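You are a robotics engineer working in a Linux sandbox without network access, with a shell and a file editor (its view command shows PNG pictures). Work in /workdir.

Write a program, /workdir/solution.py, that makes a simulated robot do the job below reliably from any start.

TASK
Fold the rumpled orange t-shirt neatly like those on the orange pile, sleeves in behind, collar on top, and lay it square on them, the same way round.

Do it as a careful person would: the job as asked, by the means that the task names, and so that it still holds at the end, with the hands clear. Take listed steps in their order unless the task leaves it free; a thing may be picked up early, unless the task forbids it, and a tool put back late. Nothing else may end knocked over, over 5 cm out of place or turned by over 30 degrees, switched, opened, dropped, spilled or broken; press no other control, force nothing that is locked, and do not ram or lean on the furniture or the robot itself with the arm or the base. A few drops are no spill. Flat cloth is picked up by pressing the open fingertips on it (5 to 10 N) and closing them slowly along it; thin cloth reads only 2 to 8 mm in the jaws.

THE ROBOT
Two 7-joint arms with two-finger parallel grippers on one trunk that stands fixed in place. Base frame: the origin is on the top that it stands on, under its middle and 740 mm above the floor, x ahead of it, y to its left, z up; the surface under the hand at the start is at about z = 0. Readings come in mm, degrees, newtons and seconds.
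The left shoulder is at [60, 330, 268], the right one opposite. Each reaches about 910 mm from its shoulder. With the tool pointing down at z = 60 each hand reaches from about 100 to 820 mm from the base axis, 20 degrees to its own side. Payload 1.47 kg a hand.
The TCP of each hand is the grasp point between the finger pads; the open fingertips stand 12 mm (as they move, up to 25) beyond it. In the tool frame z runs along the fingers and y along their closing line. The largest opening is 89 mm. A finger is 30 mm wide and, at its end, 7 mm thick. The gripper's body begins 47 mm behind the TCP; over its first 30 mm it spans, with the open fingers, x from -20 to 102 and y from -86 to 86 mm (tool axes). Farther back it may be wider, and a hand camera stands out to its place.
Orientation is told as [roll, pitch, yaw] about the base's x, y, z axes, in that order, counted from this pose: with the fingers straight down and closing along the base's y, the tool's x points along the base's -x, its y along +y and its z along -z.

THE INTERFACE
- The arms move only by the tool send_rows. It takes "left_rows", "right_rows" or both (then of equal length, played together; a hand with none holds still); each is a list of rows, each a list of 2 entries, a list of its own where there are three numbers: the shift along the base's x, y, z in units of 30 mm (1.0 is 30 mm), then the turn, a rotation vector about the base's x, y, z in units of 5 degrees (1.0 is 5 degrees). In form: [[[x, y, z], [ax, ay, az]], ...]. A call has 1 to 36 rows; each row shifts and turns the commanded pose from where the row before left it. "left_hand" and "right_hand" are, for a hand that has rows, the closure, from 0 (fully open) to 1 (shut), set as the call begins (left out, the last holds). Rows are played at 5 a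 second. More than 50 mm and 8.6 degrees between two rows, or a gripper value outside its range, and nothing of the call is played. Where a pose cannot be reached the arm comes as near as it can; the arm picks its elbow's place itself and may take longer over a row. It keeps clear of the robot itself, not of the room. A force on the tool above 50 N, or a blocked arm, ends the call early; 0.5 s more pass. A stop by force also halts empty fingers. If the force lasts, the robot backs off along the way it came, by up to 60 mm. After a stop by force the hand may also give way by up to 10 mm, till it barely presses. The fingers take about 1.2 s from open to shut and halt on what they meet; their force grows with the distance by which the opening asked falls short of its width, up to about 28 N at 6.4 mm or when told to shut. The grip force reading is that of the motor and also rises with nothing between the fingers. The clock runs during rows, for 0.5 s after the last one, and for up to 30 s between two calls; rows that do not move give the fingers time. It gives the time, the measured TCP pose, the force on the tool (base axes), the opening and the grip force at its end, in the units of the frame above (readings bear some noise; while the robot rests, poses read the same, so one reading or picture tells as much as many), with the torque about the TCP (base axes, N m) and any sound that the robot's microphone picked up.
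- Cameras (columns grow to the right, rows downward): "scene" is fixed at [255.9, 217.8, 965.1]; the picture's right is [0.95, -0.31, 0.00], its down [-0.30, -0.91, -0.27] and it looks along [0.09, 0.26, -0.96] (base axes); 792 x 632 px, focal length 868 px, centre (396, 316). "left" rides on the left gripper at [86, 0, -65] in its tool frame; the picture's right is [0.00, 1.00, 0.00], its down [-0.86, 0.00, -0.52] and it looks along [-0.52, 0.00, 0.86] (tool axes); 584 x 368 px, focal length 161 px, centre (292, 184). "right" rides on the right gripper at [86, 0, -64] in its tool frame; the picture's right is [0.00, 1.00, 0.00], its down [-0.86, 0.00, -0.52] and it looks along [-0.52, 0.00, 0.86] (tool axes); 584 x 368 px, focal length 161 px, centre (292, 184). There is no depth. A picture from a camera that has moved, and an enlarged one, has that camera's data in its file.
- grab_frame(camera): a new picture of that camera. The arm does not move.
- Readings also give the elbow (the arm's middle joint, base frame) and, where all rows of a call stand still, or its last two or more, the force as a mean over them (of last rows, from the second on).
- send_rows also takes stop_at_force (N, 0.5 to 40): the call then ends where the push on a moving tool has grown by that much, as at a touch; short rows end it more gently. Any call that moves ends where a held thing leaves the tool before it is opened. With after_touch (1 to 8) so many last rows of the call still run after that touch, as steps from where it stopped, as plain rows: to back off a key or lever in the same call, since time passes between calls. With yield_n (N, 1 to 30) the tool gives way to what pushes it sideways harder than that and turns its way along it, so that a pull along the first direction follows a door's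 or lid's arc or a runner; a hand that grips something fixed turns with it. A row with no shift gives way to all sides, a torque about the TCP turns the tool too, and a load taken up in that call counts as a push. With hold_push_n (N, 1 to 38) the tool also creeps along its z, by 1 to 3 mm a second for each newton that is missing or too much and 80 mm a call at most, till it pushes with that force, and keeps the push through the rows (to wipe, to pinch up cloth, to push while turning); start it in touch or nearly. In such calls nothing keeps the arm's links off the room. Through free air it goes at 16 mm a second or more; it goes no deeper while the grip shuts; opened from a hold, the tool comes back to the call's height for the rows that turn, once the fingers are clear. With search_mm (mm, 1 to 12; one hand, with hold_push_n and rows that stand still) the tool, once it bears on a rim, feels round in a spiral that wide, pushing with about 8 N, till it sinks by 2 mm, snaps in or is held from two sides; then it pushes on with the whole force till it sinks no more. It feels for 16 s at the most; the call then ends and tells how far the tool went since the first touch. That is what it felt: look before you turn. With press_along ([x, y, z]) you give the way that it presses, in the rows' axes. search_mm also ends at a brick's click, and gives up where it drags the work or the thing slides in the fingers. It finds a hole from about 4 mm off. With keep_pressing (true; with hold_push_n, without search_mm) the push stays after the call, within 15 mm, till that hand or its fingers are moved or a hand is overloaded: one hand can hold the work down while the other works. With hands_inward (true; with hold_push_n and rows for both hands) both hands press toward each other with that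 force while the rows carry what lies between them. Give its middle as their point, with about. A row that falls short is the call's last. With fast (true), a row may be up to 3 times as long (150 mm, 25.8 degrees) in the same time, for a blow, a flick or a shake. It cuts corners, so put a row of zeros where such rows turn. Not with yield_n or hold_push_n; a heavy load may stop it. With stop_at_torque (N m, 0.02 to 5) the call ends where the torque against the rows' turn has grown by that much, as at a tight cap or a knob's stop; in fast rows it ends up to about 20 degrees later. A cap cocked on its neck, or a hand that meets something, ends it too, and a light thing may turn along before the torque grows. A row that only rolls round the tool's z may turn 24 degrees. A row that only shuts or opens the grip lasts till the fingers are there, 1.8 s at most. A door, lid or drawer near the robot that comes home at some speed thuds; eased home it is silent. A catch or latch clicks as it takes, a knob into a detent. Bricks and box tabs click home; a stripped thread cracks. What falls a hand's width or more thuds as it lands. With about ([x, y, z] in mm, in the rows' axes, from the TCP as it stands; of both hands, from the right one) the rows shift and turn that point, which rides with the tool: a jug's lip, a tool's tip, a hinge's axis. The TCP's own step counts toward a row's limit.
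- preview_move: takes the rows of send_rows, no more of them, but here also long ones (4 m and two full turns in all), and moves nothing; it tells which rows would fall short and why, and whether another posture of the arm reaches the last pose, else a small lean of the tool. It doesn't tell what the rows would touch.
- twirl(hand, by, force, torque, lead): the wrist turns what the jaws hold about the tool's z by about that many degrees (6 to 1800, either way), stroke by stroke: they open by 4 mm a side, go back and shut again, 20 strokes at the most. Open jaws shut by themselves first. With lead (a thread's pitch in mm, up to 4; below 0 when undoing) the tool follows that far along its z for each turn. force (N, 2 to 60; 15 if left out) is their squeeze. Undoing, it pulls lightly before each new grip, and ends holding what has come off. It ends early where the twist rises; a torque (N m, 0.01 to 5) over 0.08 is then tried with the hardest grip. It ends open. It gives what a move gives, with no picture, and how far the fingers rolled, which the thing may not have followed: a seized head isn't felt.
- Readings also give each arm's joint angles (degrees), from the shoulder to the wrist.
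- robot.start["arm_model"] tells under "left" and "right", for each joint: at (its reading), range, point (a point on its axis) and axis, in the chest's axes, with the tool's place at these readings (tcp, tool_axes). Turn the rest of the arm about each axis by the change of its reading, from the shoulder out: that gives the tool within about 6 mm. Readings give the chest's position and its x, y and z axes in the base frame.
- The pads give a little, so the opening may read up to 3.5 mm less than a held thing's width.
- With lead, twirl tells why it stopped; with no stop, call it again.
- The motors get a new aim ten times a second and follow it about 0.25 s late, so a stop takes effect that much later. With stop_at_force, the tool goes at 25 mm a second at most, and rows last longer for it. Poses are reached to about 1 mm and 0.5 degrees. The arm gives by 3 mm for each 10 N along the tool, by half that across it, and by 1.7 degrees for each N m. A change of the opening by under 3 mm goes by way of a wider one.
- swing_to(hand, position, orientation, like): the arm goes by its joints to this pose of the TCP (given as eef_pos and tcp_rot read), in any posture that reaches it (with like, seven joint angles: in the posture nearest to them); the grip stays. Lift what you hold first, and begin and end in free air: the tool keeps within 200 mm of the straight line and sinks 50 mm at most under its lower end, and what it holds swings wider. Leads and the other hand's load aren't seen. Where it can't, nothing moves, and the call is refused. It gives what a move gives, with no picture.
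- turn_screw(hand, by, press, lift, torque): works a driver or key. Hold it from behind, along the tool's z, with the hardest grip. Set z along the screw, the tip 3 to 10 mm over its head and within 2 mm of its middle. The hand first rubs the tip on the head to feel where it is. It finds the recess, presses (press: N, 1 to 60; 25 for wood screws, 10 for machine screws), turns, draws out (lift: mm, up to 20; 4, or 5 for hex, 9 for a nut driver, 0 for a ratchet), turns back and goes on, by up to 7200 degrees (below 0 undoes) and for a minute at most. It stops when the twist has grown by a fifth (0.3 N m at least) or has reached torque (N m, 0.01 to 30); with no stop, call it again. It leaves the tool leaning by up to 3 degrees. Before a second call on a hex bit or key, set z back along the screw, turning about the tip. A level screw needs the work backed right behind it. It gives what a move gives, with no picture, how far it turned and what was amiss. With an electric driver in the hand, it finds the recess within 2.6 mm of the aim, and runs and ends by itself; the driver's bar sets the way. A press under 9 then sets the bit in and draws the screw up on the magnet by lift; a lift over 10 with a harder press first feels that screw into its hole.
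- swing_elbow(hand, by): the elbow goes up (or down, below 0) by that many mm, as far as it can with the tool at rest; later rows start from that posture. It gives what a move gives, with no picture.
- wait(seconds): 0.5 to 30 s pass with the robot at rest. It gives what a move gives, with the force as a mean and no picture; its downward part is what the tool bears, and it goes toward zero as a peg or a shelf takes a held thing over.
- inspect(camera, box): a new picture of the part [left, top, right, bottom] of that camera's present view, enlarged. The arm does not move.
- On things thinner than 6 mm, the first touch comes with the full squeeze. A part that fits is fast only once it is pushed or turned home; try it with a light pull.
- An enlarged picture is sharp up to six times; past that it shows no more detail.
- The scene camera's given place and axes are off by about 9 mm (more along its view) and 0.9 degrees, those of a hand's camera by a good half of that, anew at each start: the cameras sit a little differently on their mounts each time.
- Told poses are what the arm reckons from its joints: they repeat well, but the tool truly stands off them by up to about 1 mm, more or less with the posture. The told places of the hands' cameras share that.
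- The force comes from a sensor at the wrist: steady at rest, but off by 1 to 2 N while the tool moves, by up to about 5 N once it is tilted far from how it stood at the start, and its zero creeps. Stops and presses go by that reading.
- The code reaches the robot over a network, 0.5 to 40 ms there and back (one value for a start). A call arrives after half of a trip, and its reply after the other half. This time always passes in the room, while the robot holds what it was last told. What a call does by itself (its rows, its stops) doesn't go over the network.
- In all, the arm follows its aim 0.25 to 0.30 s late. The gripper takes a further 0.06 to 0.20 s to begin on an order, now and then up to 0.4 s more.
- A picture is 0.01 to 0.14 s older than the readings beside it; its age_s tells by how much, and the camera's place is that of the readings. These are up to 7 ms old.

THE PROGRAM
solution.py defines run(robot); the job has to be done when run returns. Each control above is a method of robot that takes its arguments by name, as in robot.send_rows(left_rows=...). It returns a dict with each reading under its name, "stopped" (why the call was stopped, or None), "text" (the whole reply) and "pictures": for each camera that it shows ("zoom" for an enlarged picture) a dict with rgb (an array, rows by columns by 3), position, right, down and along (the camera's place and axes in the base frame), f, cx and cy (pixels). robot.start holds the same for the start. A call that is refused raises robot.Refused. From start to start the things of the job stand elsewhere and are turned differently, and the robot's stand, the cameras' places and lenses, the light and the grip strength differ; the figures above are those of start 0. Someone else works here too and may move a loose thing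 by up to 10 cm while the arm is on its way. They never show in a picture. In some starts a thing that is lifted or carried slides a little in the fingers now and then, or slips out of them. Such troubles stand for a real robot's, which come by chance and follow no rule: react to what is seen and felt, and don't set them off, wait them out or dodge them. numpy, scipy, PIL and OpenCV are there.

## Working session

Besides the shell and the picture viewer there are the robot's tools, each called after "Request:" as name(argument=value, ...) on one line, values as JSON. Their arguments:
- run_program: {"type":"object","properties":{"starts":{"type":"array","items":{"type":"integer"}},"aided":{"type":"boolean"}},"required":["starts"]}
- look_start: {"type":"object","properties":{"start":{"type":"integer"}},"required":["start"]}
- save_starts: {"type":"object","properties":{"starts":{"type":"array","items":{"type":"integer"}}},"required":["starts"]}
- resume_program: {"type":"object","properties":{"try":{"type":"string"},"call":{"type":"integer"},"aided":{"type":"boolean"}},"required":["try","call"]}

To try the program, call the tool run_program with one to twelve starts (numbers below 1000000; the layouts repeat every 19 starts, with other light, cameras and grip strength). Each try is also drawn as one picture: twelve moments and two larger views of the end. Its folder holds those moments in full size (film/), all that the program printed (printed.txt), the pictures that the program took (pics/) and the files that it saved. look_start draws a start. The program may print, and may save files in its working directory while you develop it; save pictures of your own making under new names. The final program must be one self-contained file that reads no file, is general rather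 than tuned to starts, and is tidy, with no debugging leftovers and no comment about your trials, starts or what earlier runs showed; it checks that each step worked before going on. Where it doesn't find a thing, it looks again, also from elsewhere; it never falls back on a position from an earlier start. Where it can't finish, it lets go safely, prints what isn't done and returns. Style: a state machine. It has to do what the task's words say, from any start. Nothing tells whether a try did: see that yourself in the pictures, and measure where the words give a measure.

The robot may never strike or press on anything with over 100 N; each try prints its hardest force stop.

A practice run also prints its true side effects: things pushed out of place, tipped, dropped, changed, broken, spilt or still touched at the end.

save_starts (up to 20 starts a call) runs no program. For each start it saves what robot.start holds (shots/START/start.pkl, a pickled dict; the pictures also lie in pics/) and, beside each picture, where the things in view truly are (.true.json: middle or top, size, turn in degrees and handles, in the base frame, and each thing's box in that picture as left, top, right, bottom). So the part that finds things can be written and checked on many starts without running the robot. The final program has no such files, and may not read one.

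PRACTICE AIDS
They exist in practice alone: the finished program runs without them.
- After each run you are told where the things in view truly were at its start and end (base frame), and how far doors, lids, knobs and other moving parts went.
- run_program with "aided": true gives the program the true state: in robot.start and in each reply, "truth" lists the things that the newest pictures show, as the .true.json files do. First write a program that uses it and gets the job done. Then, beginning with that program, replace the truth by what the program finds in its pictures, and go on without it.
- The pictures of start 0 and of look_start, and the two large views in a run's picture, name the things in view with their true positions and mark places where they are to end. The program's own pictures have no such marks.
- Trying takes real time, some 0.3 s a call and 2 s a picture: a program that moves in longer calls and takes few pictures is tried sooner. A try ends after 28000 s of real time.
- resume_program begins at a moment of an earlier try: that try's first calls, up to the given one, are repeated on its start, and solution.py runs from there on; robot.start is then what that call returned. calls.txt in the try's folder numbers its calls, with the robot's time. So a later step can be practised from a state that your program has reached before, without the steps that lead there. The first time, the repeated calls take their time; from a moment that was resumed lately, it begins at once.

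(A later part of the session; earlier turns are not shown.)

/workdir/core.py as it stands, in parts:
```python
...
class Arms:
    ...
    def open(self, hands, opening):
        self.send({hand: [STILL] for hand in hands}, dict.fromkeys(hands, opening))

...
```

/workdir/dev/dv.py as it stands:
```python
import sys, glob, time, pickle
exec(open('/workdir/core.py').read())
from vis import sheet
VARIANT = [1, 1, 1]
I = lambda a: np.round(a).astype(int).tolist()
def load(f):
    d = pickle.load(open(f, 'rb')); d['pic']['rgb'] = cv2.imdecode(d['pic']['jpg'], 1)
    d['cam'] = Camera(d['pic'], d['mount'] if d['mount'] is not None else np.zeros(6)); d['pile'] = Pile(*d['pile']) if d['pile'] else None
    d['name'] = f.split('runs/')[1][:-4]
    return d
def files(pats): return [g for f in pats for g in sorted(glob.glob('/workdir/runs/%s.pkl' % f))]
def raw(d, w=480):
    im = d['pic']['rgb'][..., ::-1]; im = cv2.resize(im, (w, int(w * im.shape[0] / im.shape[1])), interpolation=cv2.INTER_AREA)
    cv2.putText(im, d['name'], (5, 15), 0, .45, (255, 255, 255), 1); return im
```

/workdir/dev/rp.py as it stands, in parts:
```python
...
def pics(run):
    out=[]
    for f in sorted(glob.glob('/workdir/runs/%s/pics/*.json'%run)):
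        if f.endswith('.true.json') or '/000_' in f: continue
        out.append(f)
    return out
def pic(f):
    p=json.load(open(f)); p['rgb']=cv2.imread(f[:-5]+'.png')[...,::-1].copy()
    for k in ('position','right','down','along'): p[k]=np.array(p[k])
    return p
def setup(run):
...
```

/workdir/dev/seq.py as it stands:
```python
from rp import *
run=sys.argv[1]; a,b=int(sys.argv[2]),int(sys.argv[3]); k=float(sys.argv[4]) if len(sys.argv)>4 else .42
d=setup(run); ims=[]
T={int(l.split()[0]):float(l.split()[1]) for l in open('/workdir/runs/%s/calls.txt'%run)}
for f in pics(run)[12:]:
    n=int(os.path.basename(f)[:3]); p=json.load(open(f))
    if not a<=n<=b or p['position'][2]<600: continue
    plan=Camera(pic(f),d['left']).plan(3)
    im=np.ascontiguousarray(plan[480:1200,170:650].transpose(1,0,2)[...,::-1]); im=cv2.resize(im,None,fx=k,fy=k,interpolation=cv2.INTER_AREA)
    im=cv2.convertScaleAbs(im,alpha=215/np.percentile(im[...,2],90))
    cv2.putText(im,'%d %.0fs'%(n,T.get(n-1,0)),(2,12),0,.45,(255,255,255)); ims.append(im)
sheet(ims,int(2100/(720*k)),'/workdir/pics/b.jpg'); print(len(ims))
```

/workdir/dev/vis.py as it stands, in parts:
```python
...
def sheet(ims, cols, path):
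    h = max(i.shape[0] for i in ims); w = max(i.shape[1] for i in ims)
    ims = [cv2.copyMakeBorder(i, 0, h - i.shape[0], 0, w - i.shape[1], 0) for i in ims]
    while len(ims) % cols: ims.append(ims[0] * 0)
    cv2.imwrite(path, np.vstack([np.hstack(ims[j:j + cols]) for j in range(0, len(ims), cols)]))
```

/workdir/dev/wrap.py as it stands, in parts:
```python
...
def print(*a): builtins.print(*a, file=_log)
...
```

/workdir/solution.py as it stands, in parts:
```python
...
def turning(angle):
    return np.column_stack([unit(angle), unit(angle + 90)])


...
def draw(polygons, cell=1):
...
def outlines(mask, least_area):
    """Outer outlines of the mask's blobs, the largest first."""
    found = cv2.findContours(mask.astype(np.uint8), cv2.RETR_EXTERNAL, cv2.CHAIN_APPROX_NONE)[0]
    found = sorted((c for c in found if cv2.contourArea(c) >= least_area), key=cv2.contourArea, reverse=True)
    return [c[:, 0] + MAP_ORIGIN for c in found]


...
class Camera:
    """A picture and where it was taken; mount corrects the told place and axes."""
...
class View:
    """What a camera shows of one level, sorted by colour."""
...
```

View /workdir/pics/b.jpg

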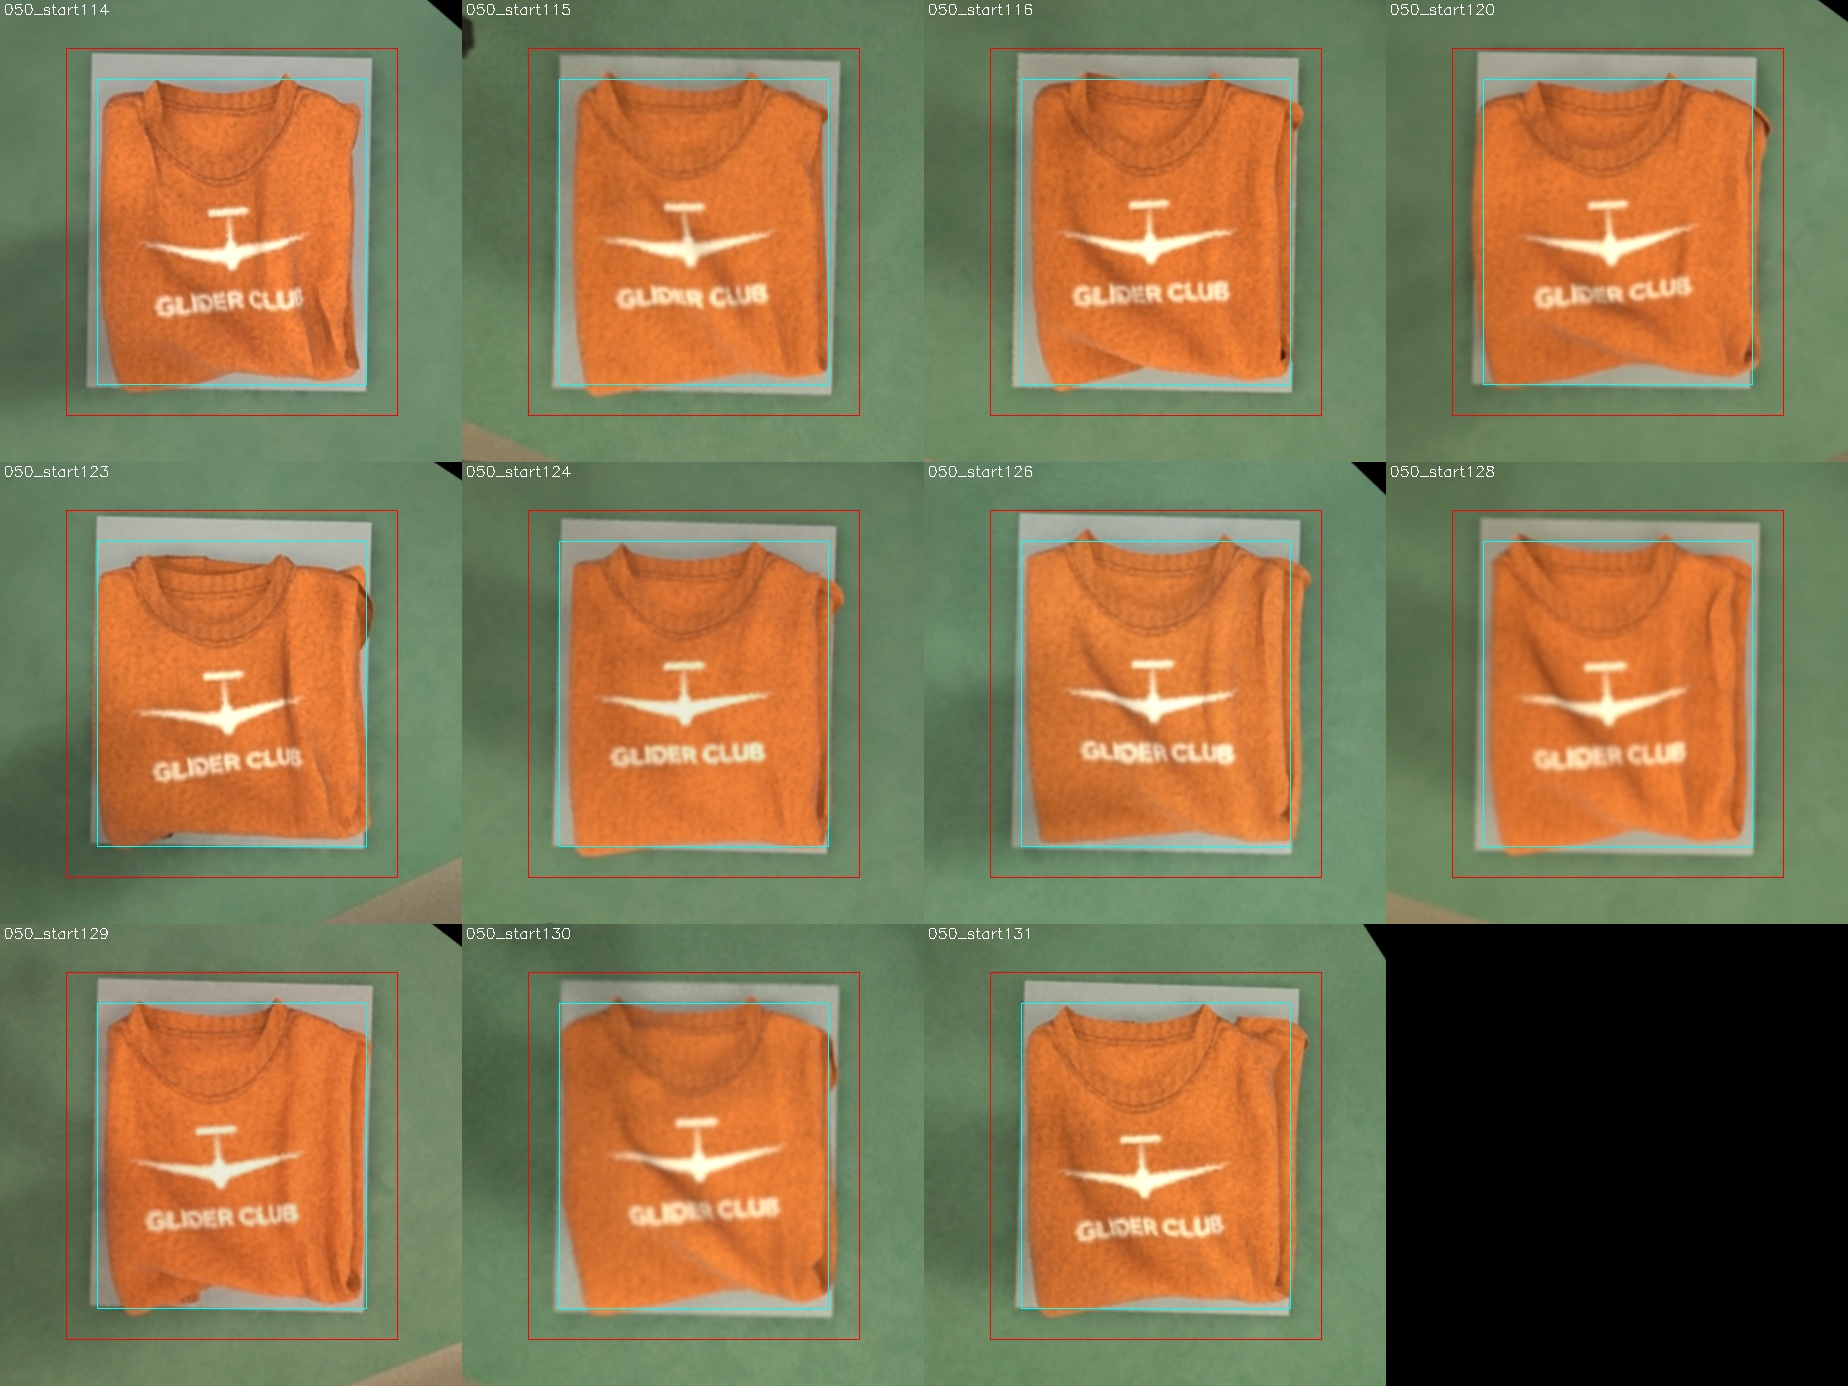

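```bash
cd /workdir/dev && ls ../runs/050_start120 ../runs/050_start120/film | head -40; grep -n -A16 'def measure' rp.py; python3 - <<'E'
import json,glob
f=sorted(glob.glob('/workdir/shots/*/pics/*right*.true.json'))[0]
for t in json.load(open(f)) if isinstance(json.load(open(f)),list) else json.load(open(f)).get('things',[]): print({k:v for k,v in t.items() if k in('name','size','size_mm','top_z','middle')})
E
timeout 200 python3 seq.py 050_start119 0 900 .3; cp ../pics/b.jpg ../pics/s119.jpg
```

```text
../runs/050_start120:
calls.txt
film
film.png
pics
printed.txt
setup.pk
solution.py

../runs/050_start120/film:
00_0s.png
01_17s.png
02_39s.png
03_58s.png
04_80s.png
05_107s.png
06_119s.png
07_146s.png
08_175s.png
09_208s.png
10_250s.png
11_290s.png
28:def measure(pile,camera):
29-    top,score=match_print(pile,View(camera,pile.top+22),60,15)
30-    outline=max(outlines(View(camera,pile.top+20).cloth,0),key=lambda found:draw([found]).sum())
31-    along,across=((outline-pile.centre)@turning(pile.angle)).T
32-    body=[np.percentile(s*across[(s*across>0)&(abs(along)<85)],20) for s in (-1,1)]
33-    beyond=abs(across)-np.where(across<0,*body); w=np.argmax(beyond)
34-    shift=(top.centre-pile.centre)@turning(pile.angle)-(0,(body[1]-body[0])/2)
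35-    rect=cv2.minAreaRect(outline.astype(np.float32))[1]
36-    return 'score %.2f shift %s turn %.1f body %s reach %s ends %s tuft %s rect %s'%(score,I(shift),top.angle-pile.angle,I(body),I([-across.min(),across.max()]),I([-along.min(),along.max()]),I([along[w],across[w],beyond[w]]),I(sorted(rect)))
{'name': 'orange t-shirt', 'top_z': 128.0}
{'name': 'folded orange t-shirt', 'size': [215.0, 244.0, 21.0]}
{'name': 'folded orange t-shirt', 'size': [215.0, 244.0, 21.0]}
{'name': 'shirt board', 'size': [260.0, 310.0, 9.0]}
{'name': 'red terry cloth', 'top_z': 60.0}
51
```

View /workdir/pics/s119.jpg

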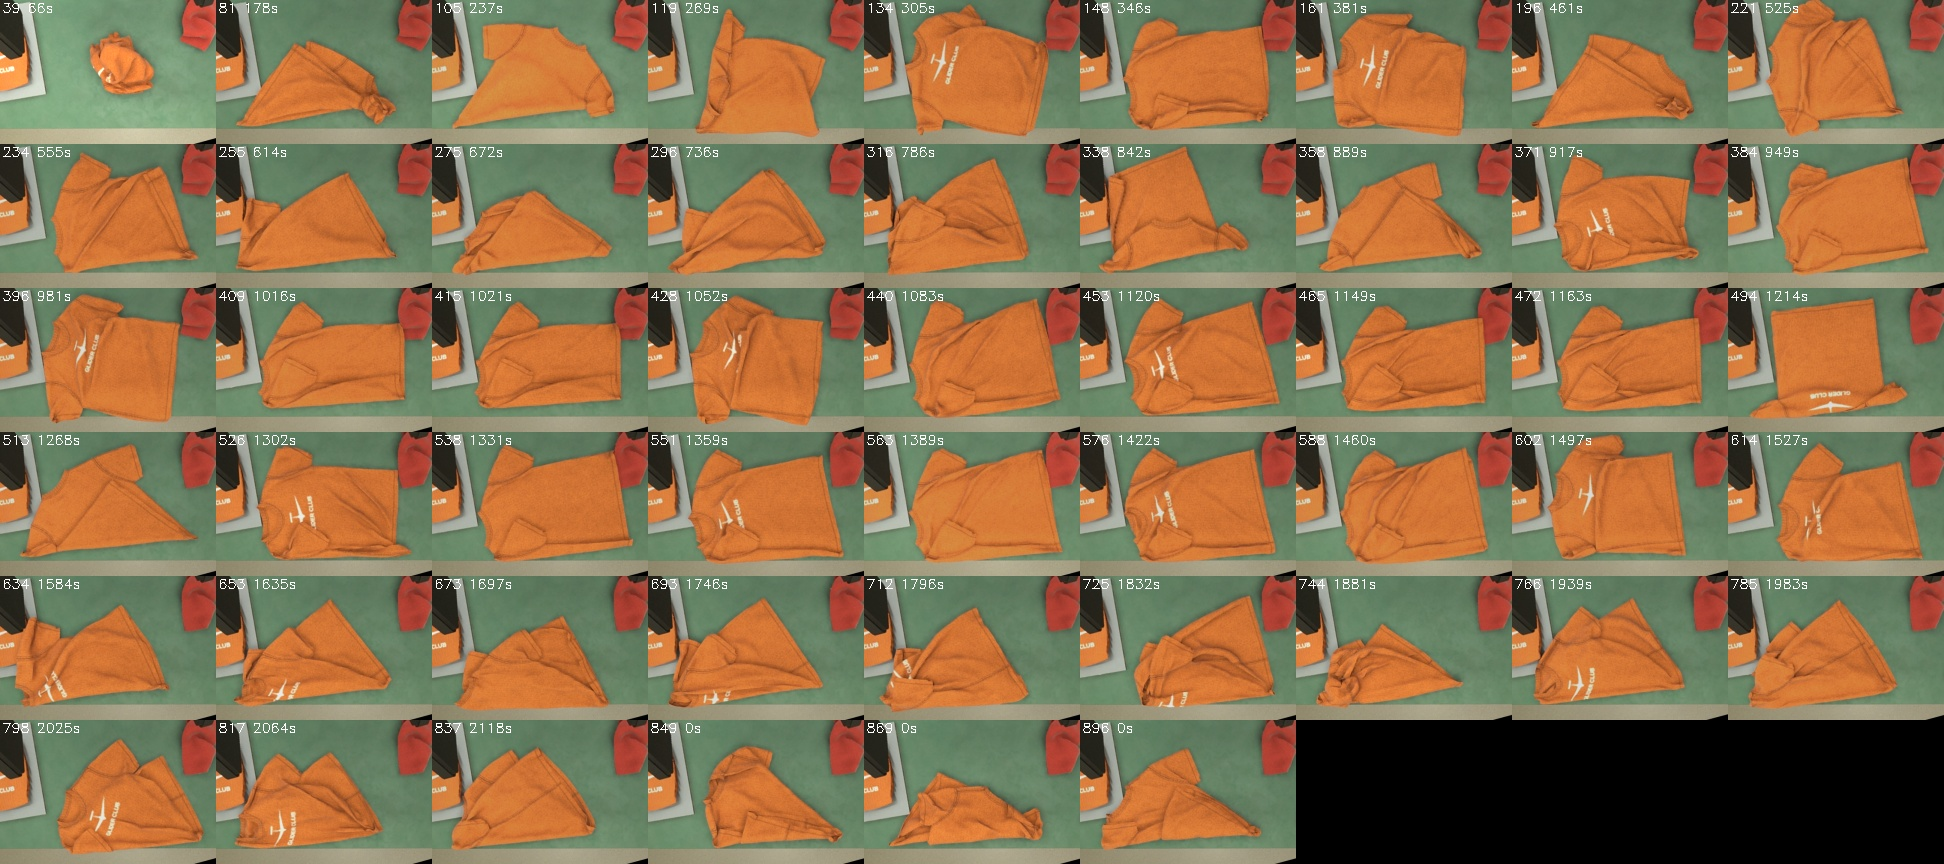

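View /workdir/runs/050_start120/film.png

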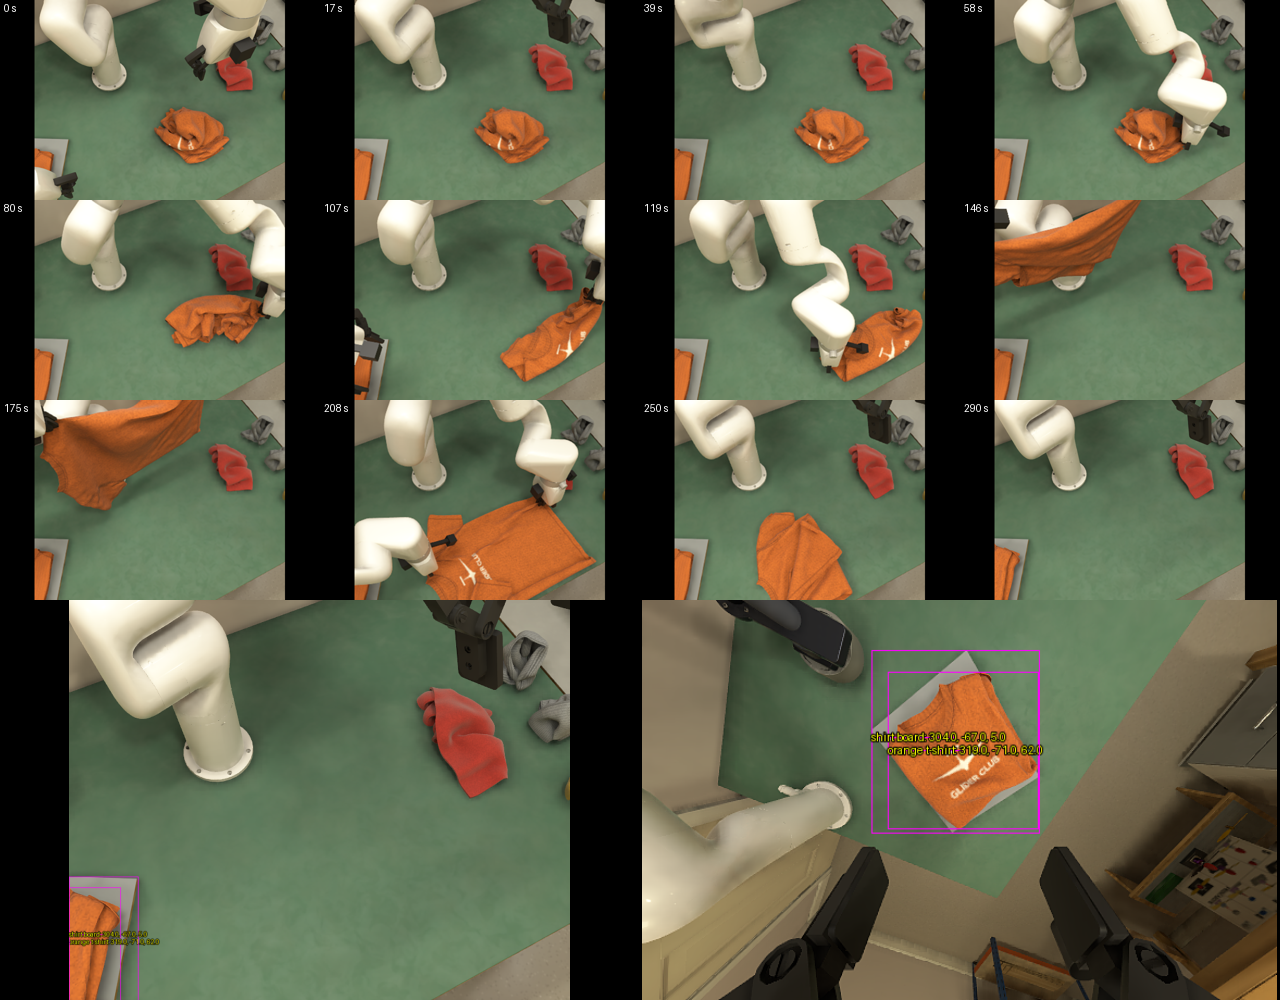

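```bash
cd /workdir/dev && timeout 120 python3 - <<'E'
from rp import *
from mock import true_pile
# width of 120 against the pile's own top shirt, measured the same way before it was covered
run='050_start120'; d=setup(run); pile=d['pile']
cam=Camera(pic(pics(run)[-1]),d['right'])
for dz in (20,10):
    o=max(outlines(View(cam,pile.top+dz).cloth,0),key=lambda f:draw([f]).sum())
    al,ac=((o-pile.centre)@turning(pile.angle)).T
    w=[round(np.ptp(ac[abs(al-a)<4])) for a in range(-100,101,20)]
    print('plane +%d'%dz,'box in pile axes %.0f x %.0f'%(np.ptp(ac),np.ptp(al)),'widths along',w)
rows=[]
for r in sorted(glob.glob('/workdir/runs/050_*')):
    fs=sorted(glob.glob(r+'/film/*.png')); ims=[cv2.imread(fs[1]),cv2.imread(fs[-1])]
    h,w=ims[0].shape[:2]
    im=np.hstack([cv2.resize(i[:int(h*.6),int(w*.55):],None,fx=.62,fy=.62,interpolation=cv2.INTER_AREA) for i in ims])
    cv2.putText(im,r[-3:],(3,16),0,.6,(255,255,255),2); rows.append(cv2.resize(im,(440,235)))
sheet(rows,4,'/workdir/pics/red.jpg')
E
cmp ../solution.py ../runs/050_start131/solution.py && echo same
```

```text
plane +20 box in pile axes 238 x 253 widths along [223, 235, 231, 230, 229, 229, 228, 226, 225, 224, 220]
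plane +10 box in pile axes 244 x 260 widths along [232, 241, 237, 236, 235, 235, 234, 233, 231, 230, 227]
same
```

View /workdir/pics/red.jpg

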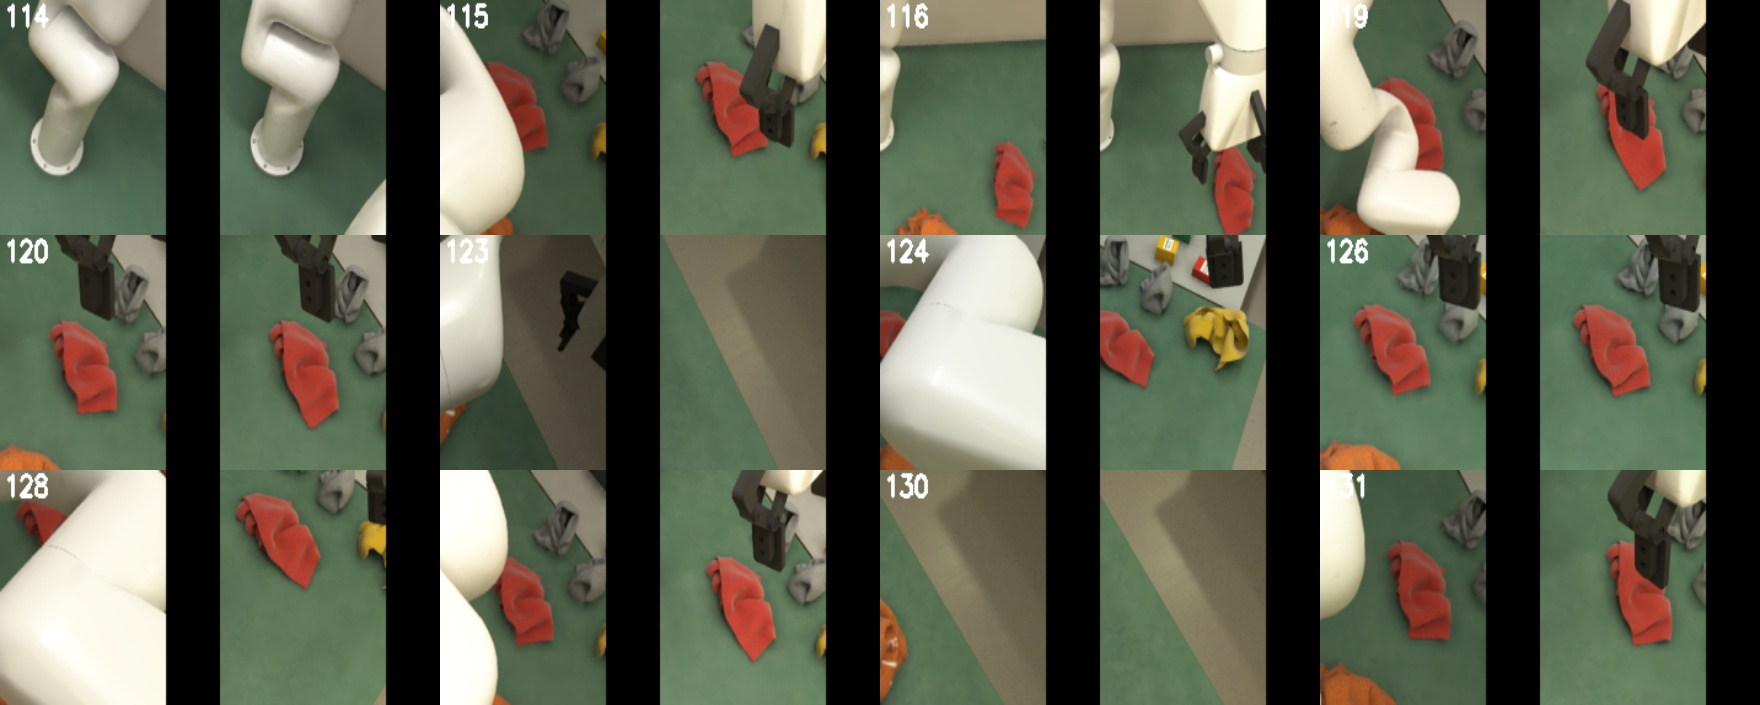

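View /workdir/runs/050_start114/film.png

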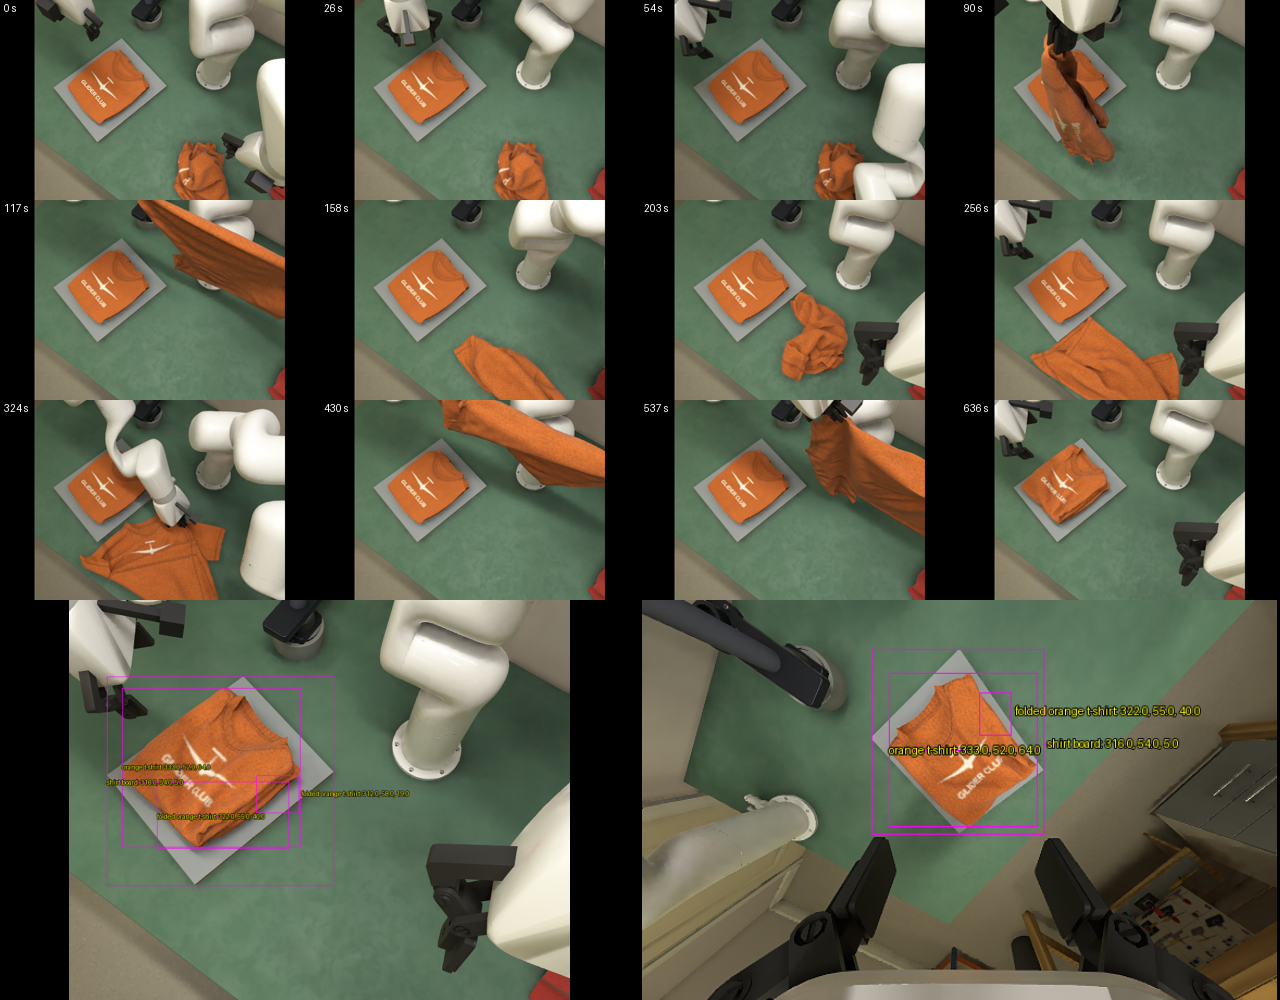

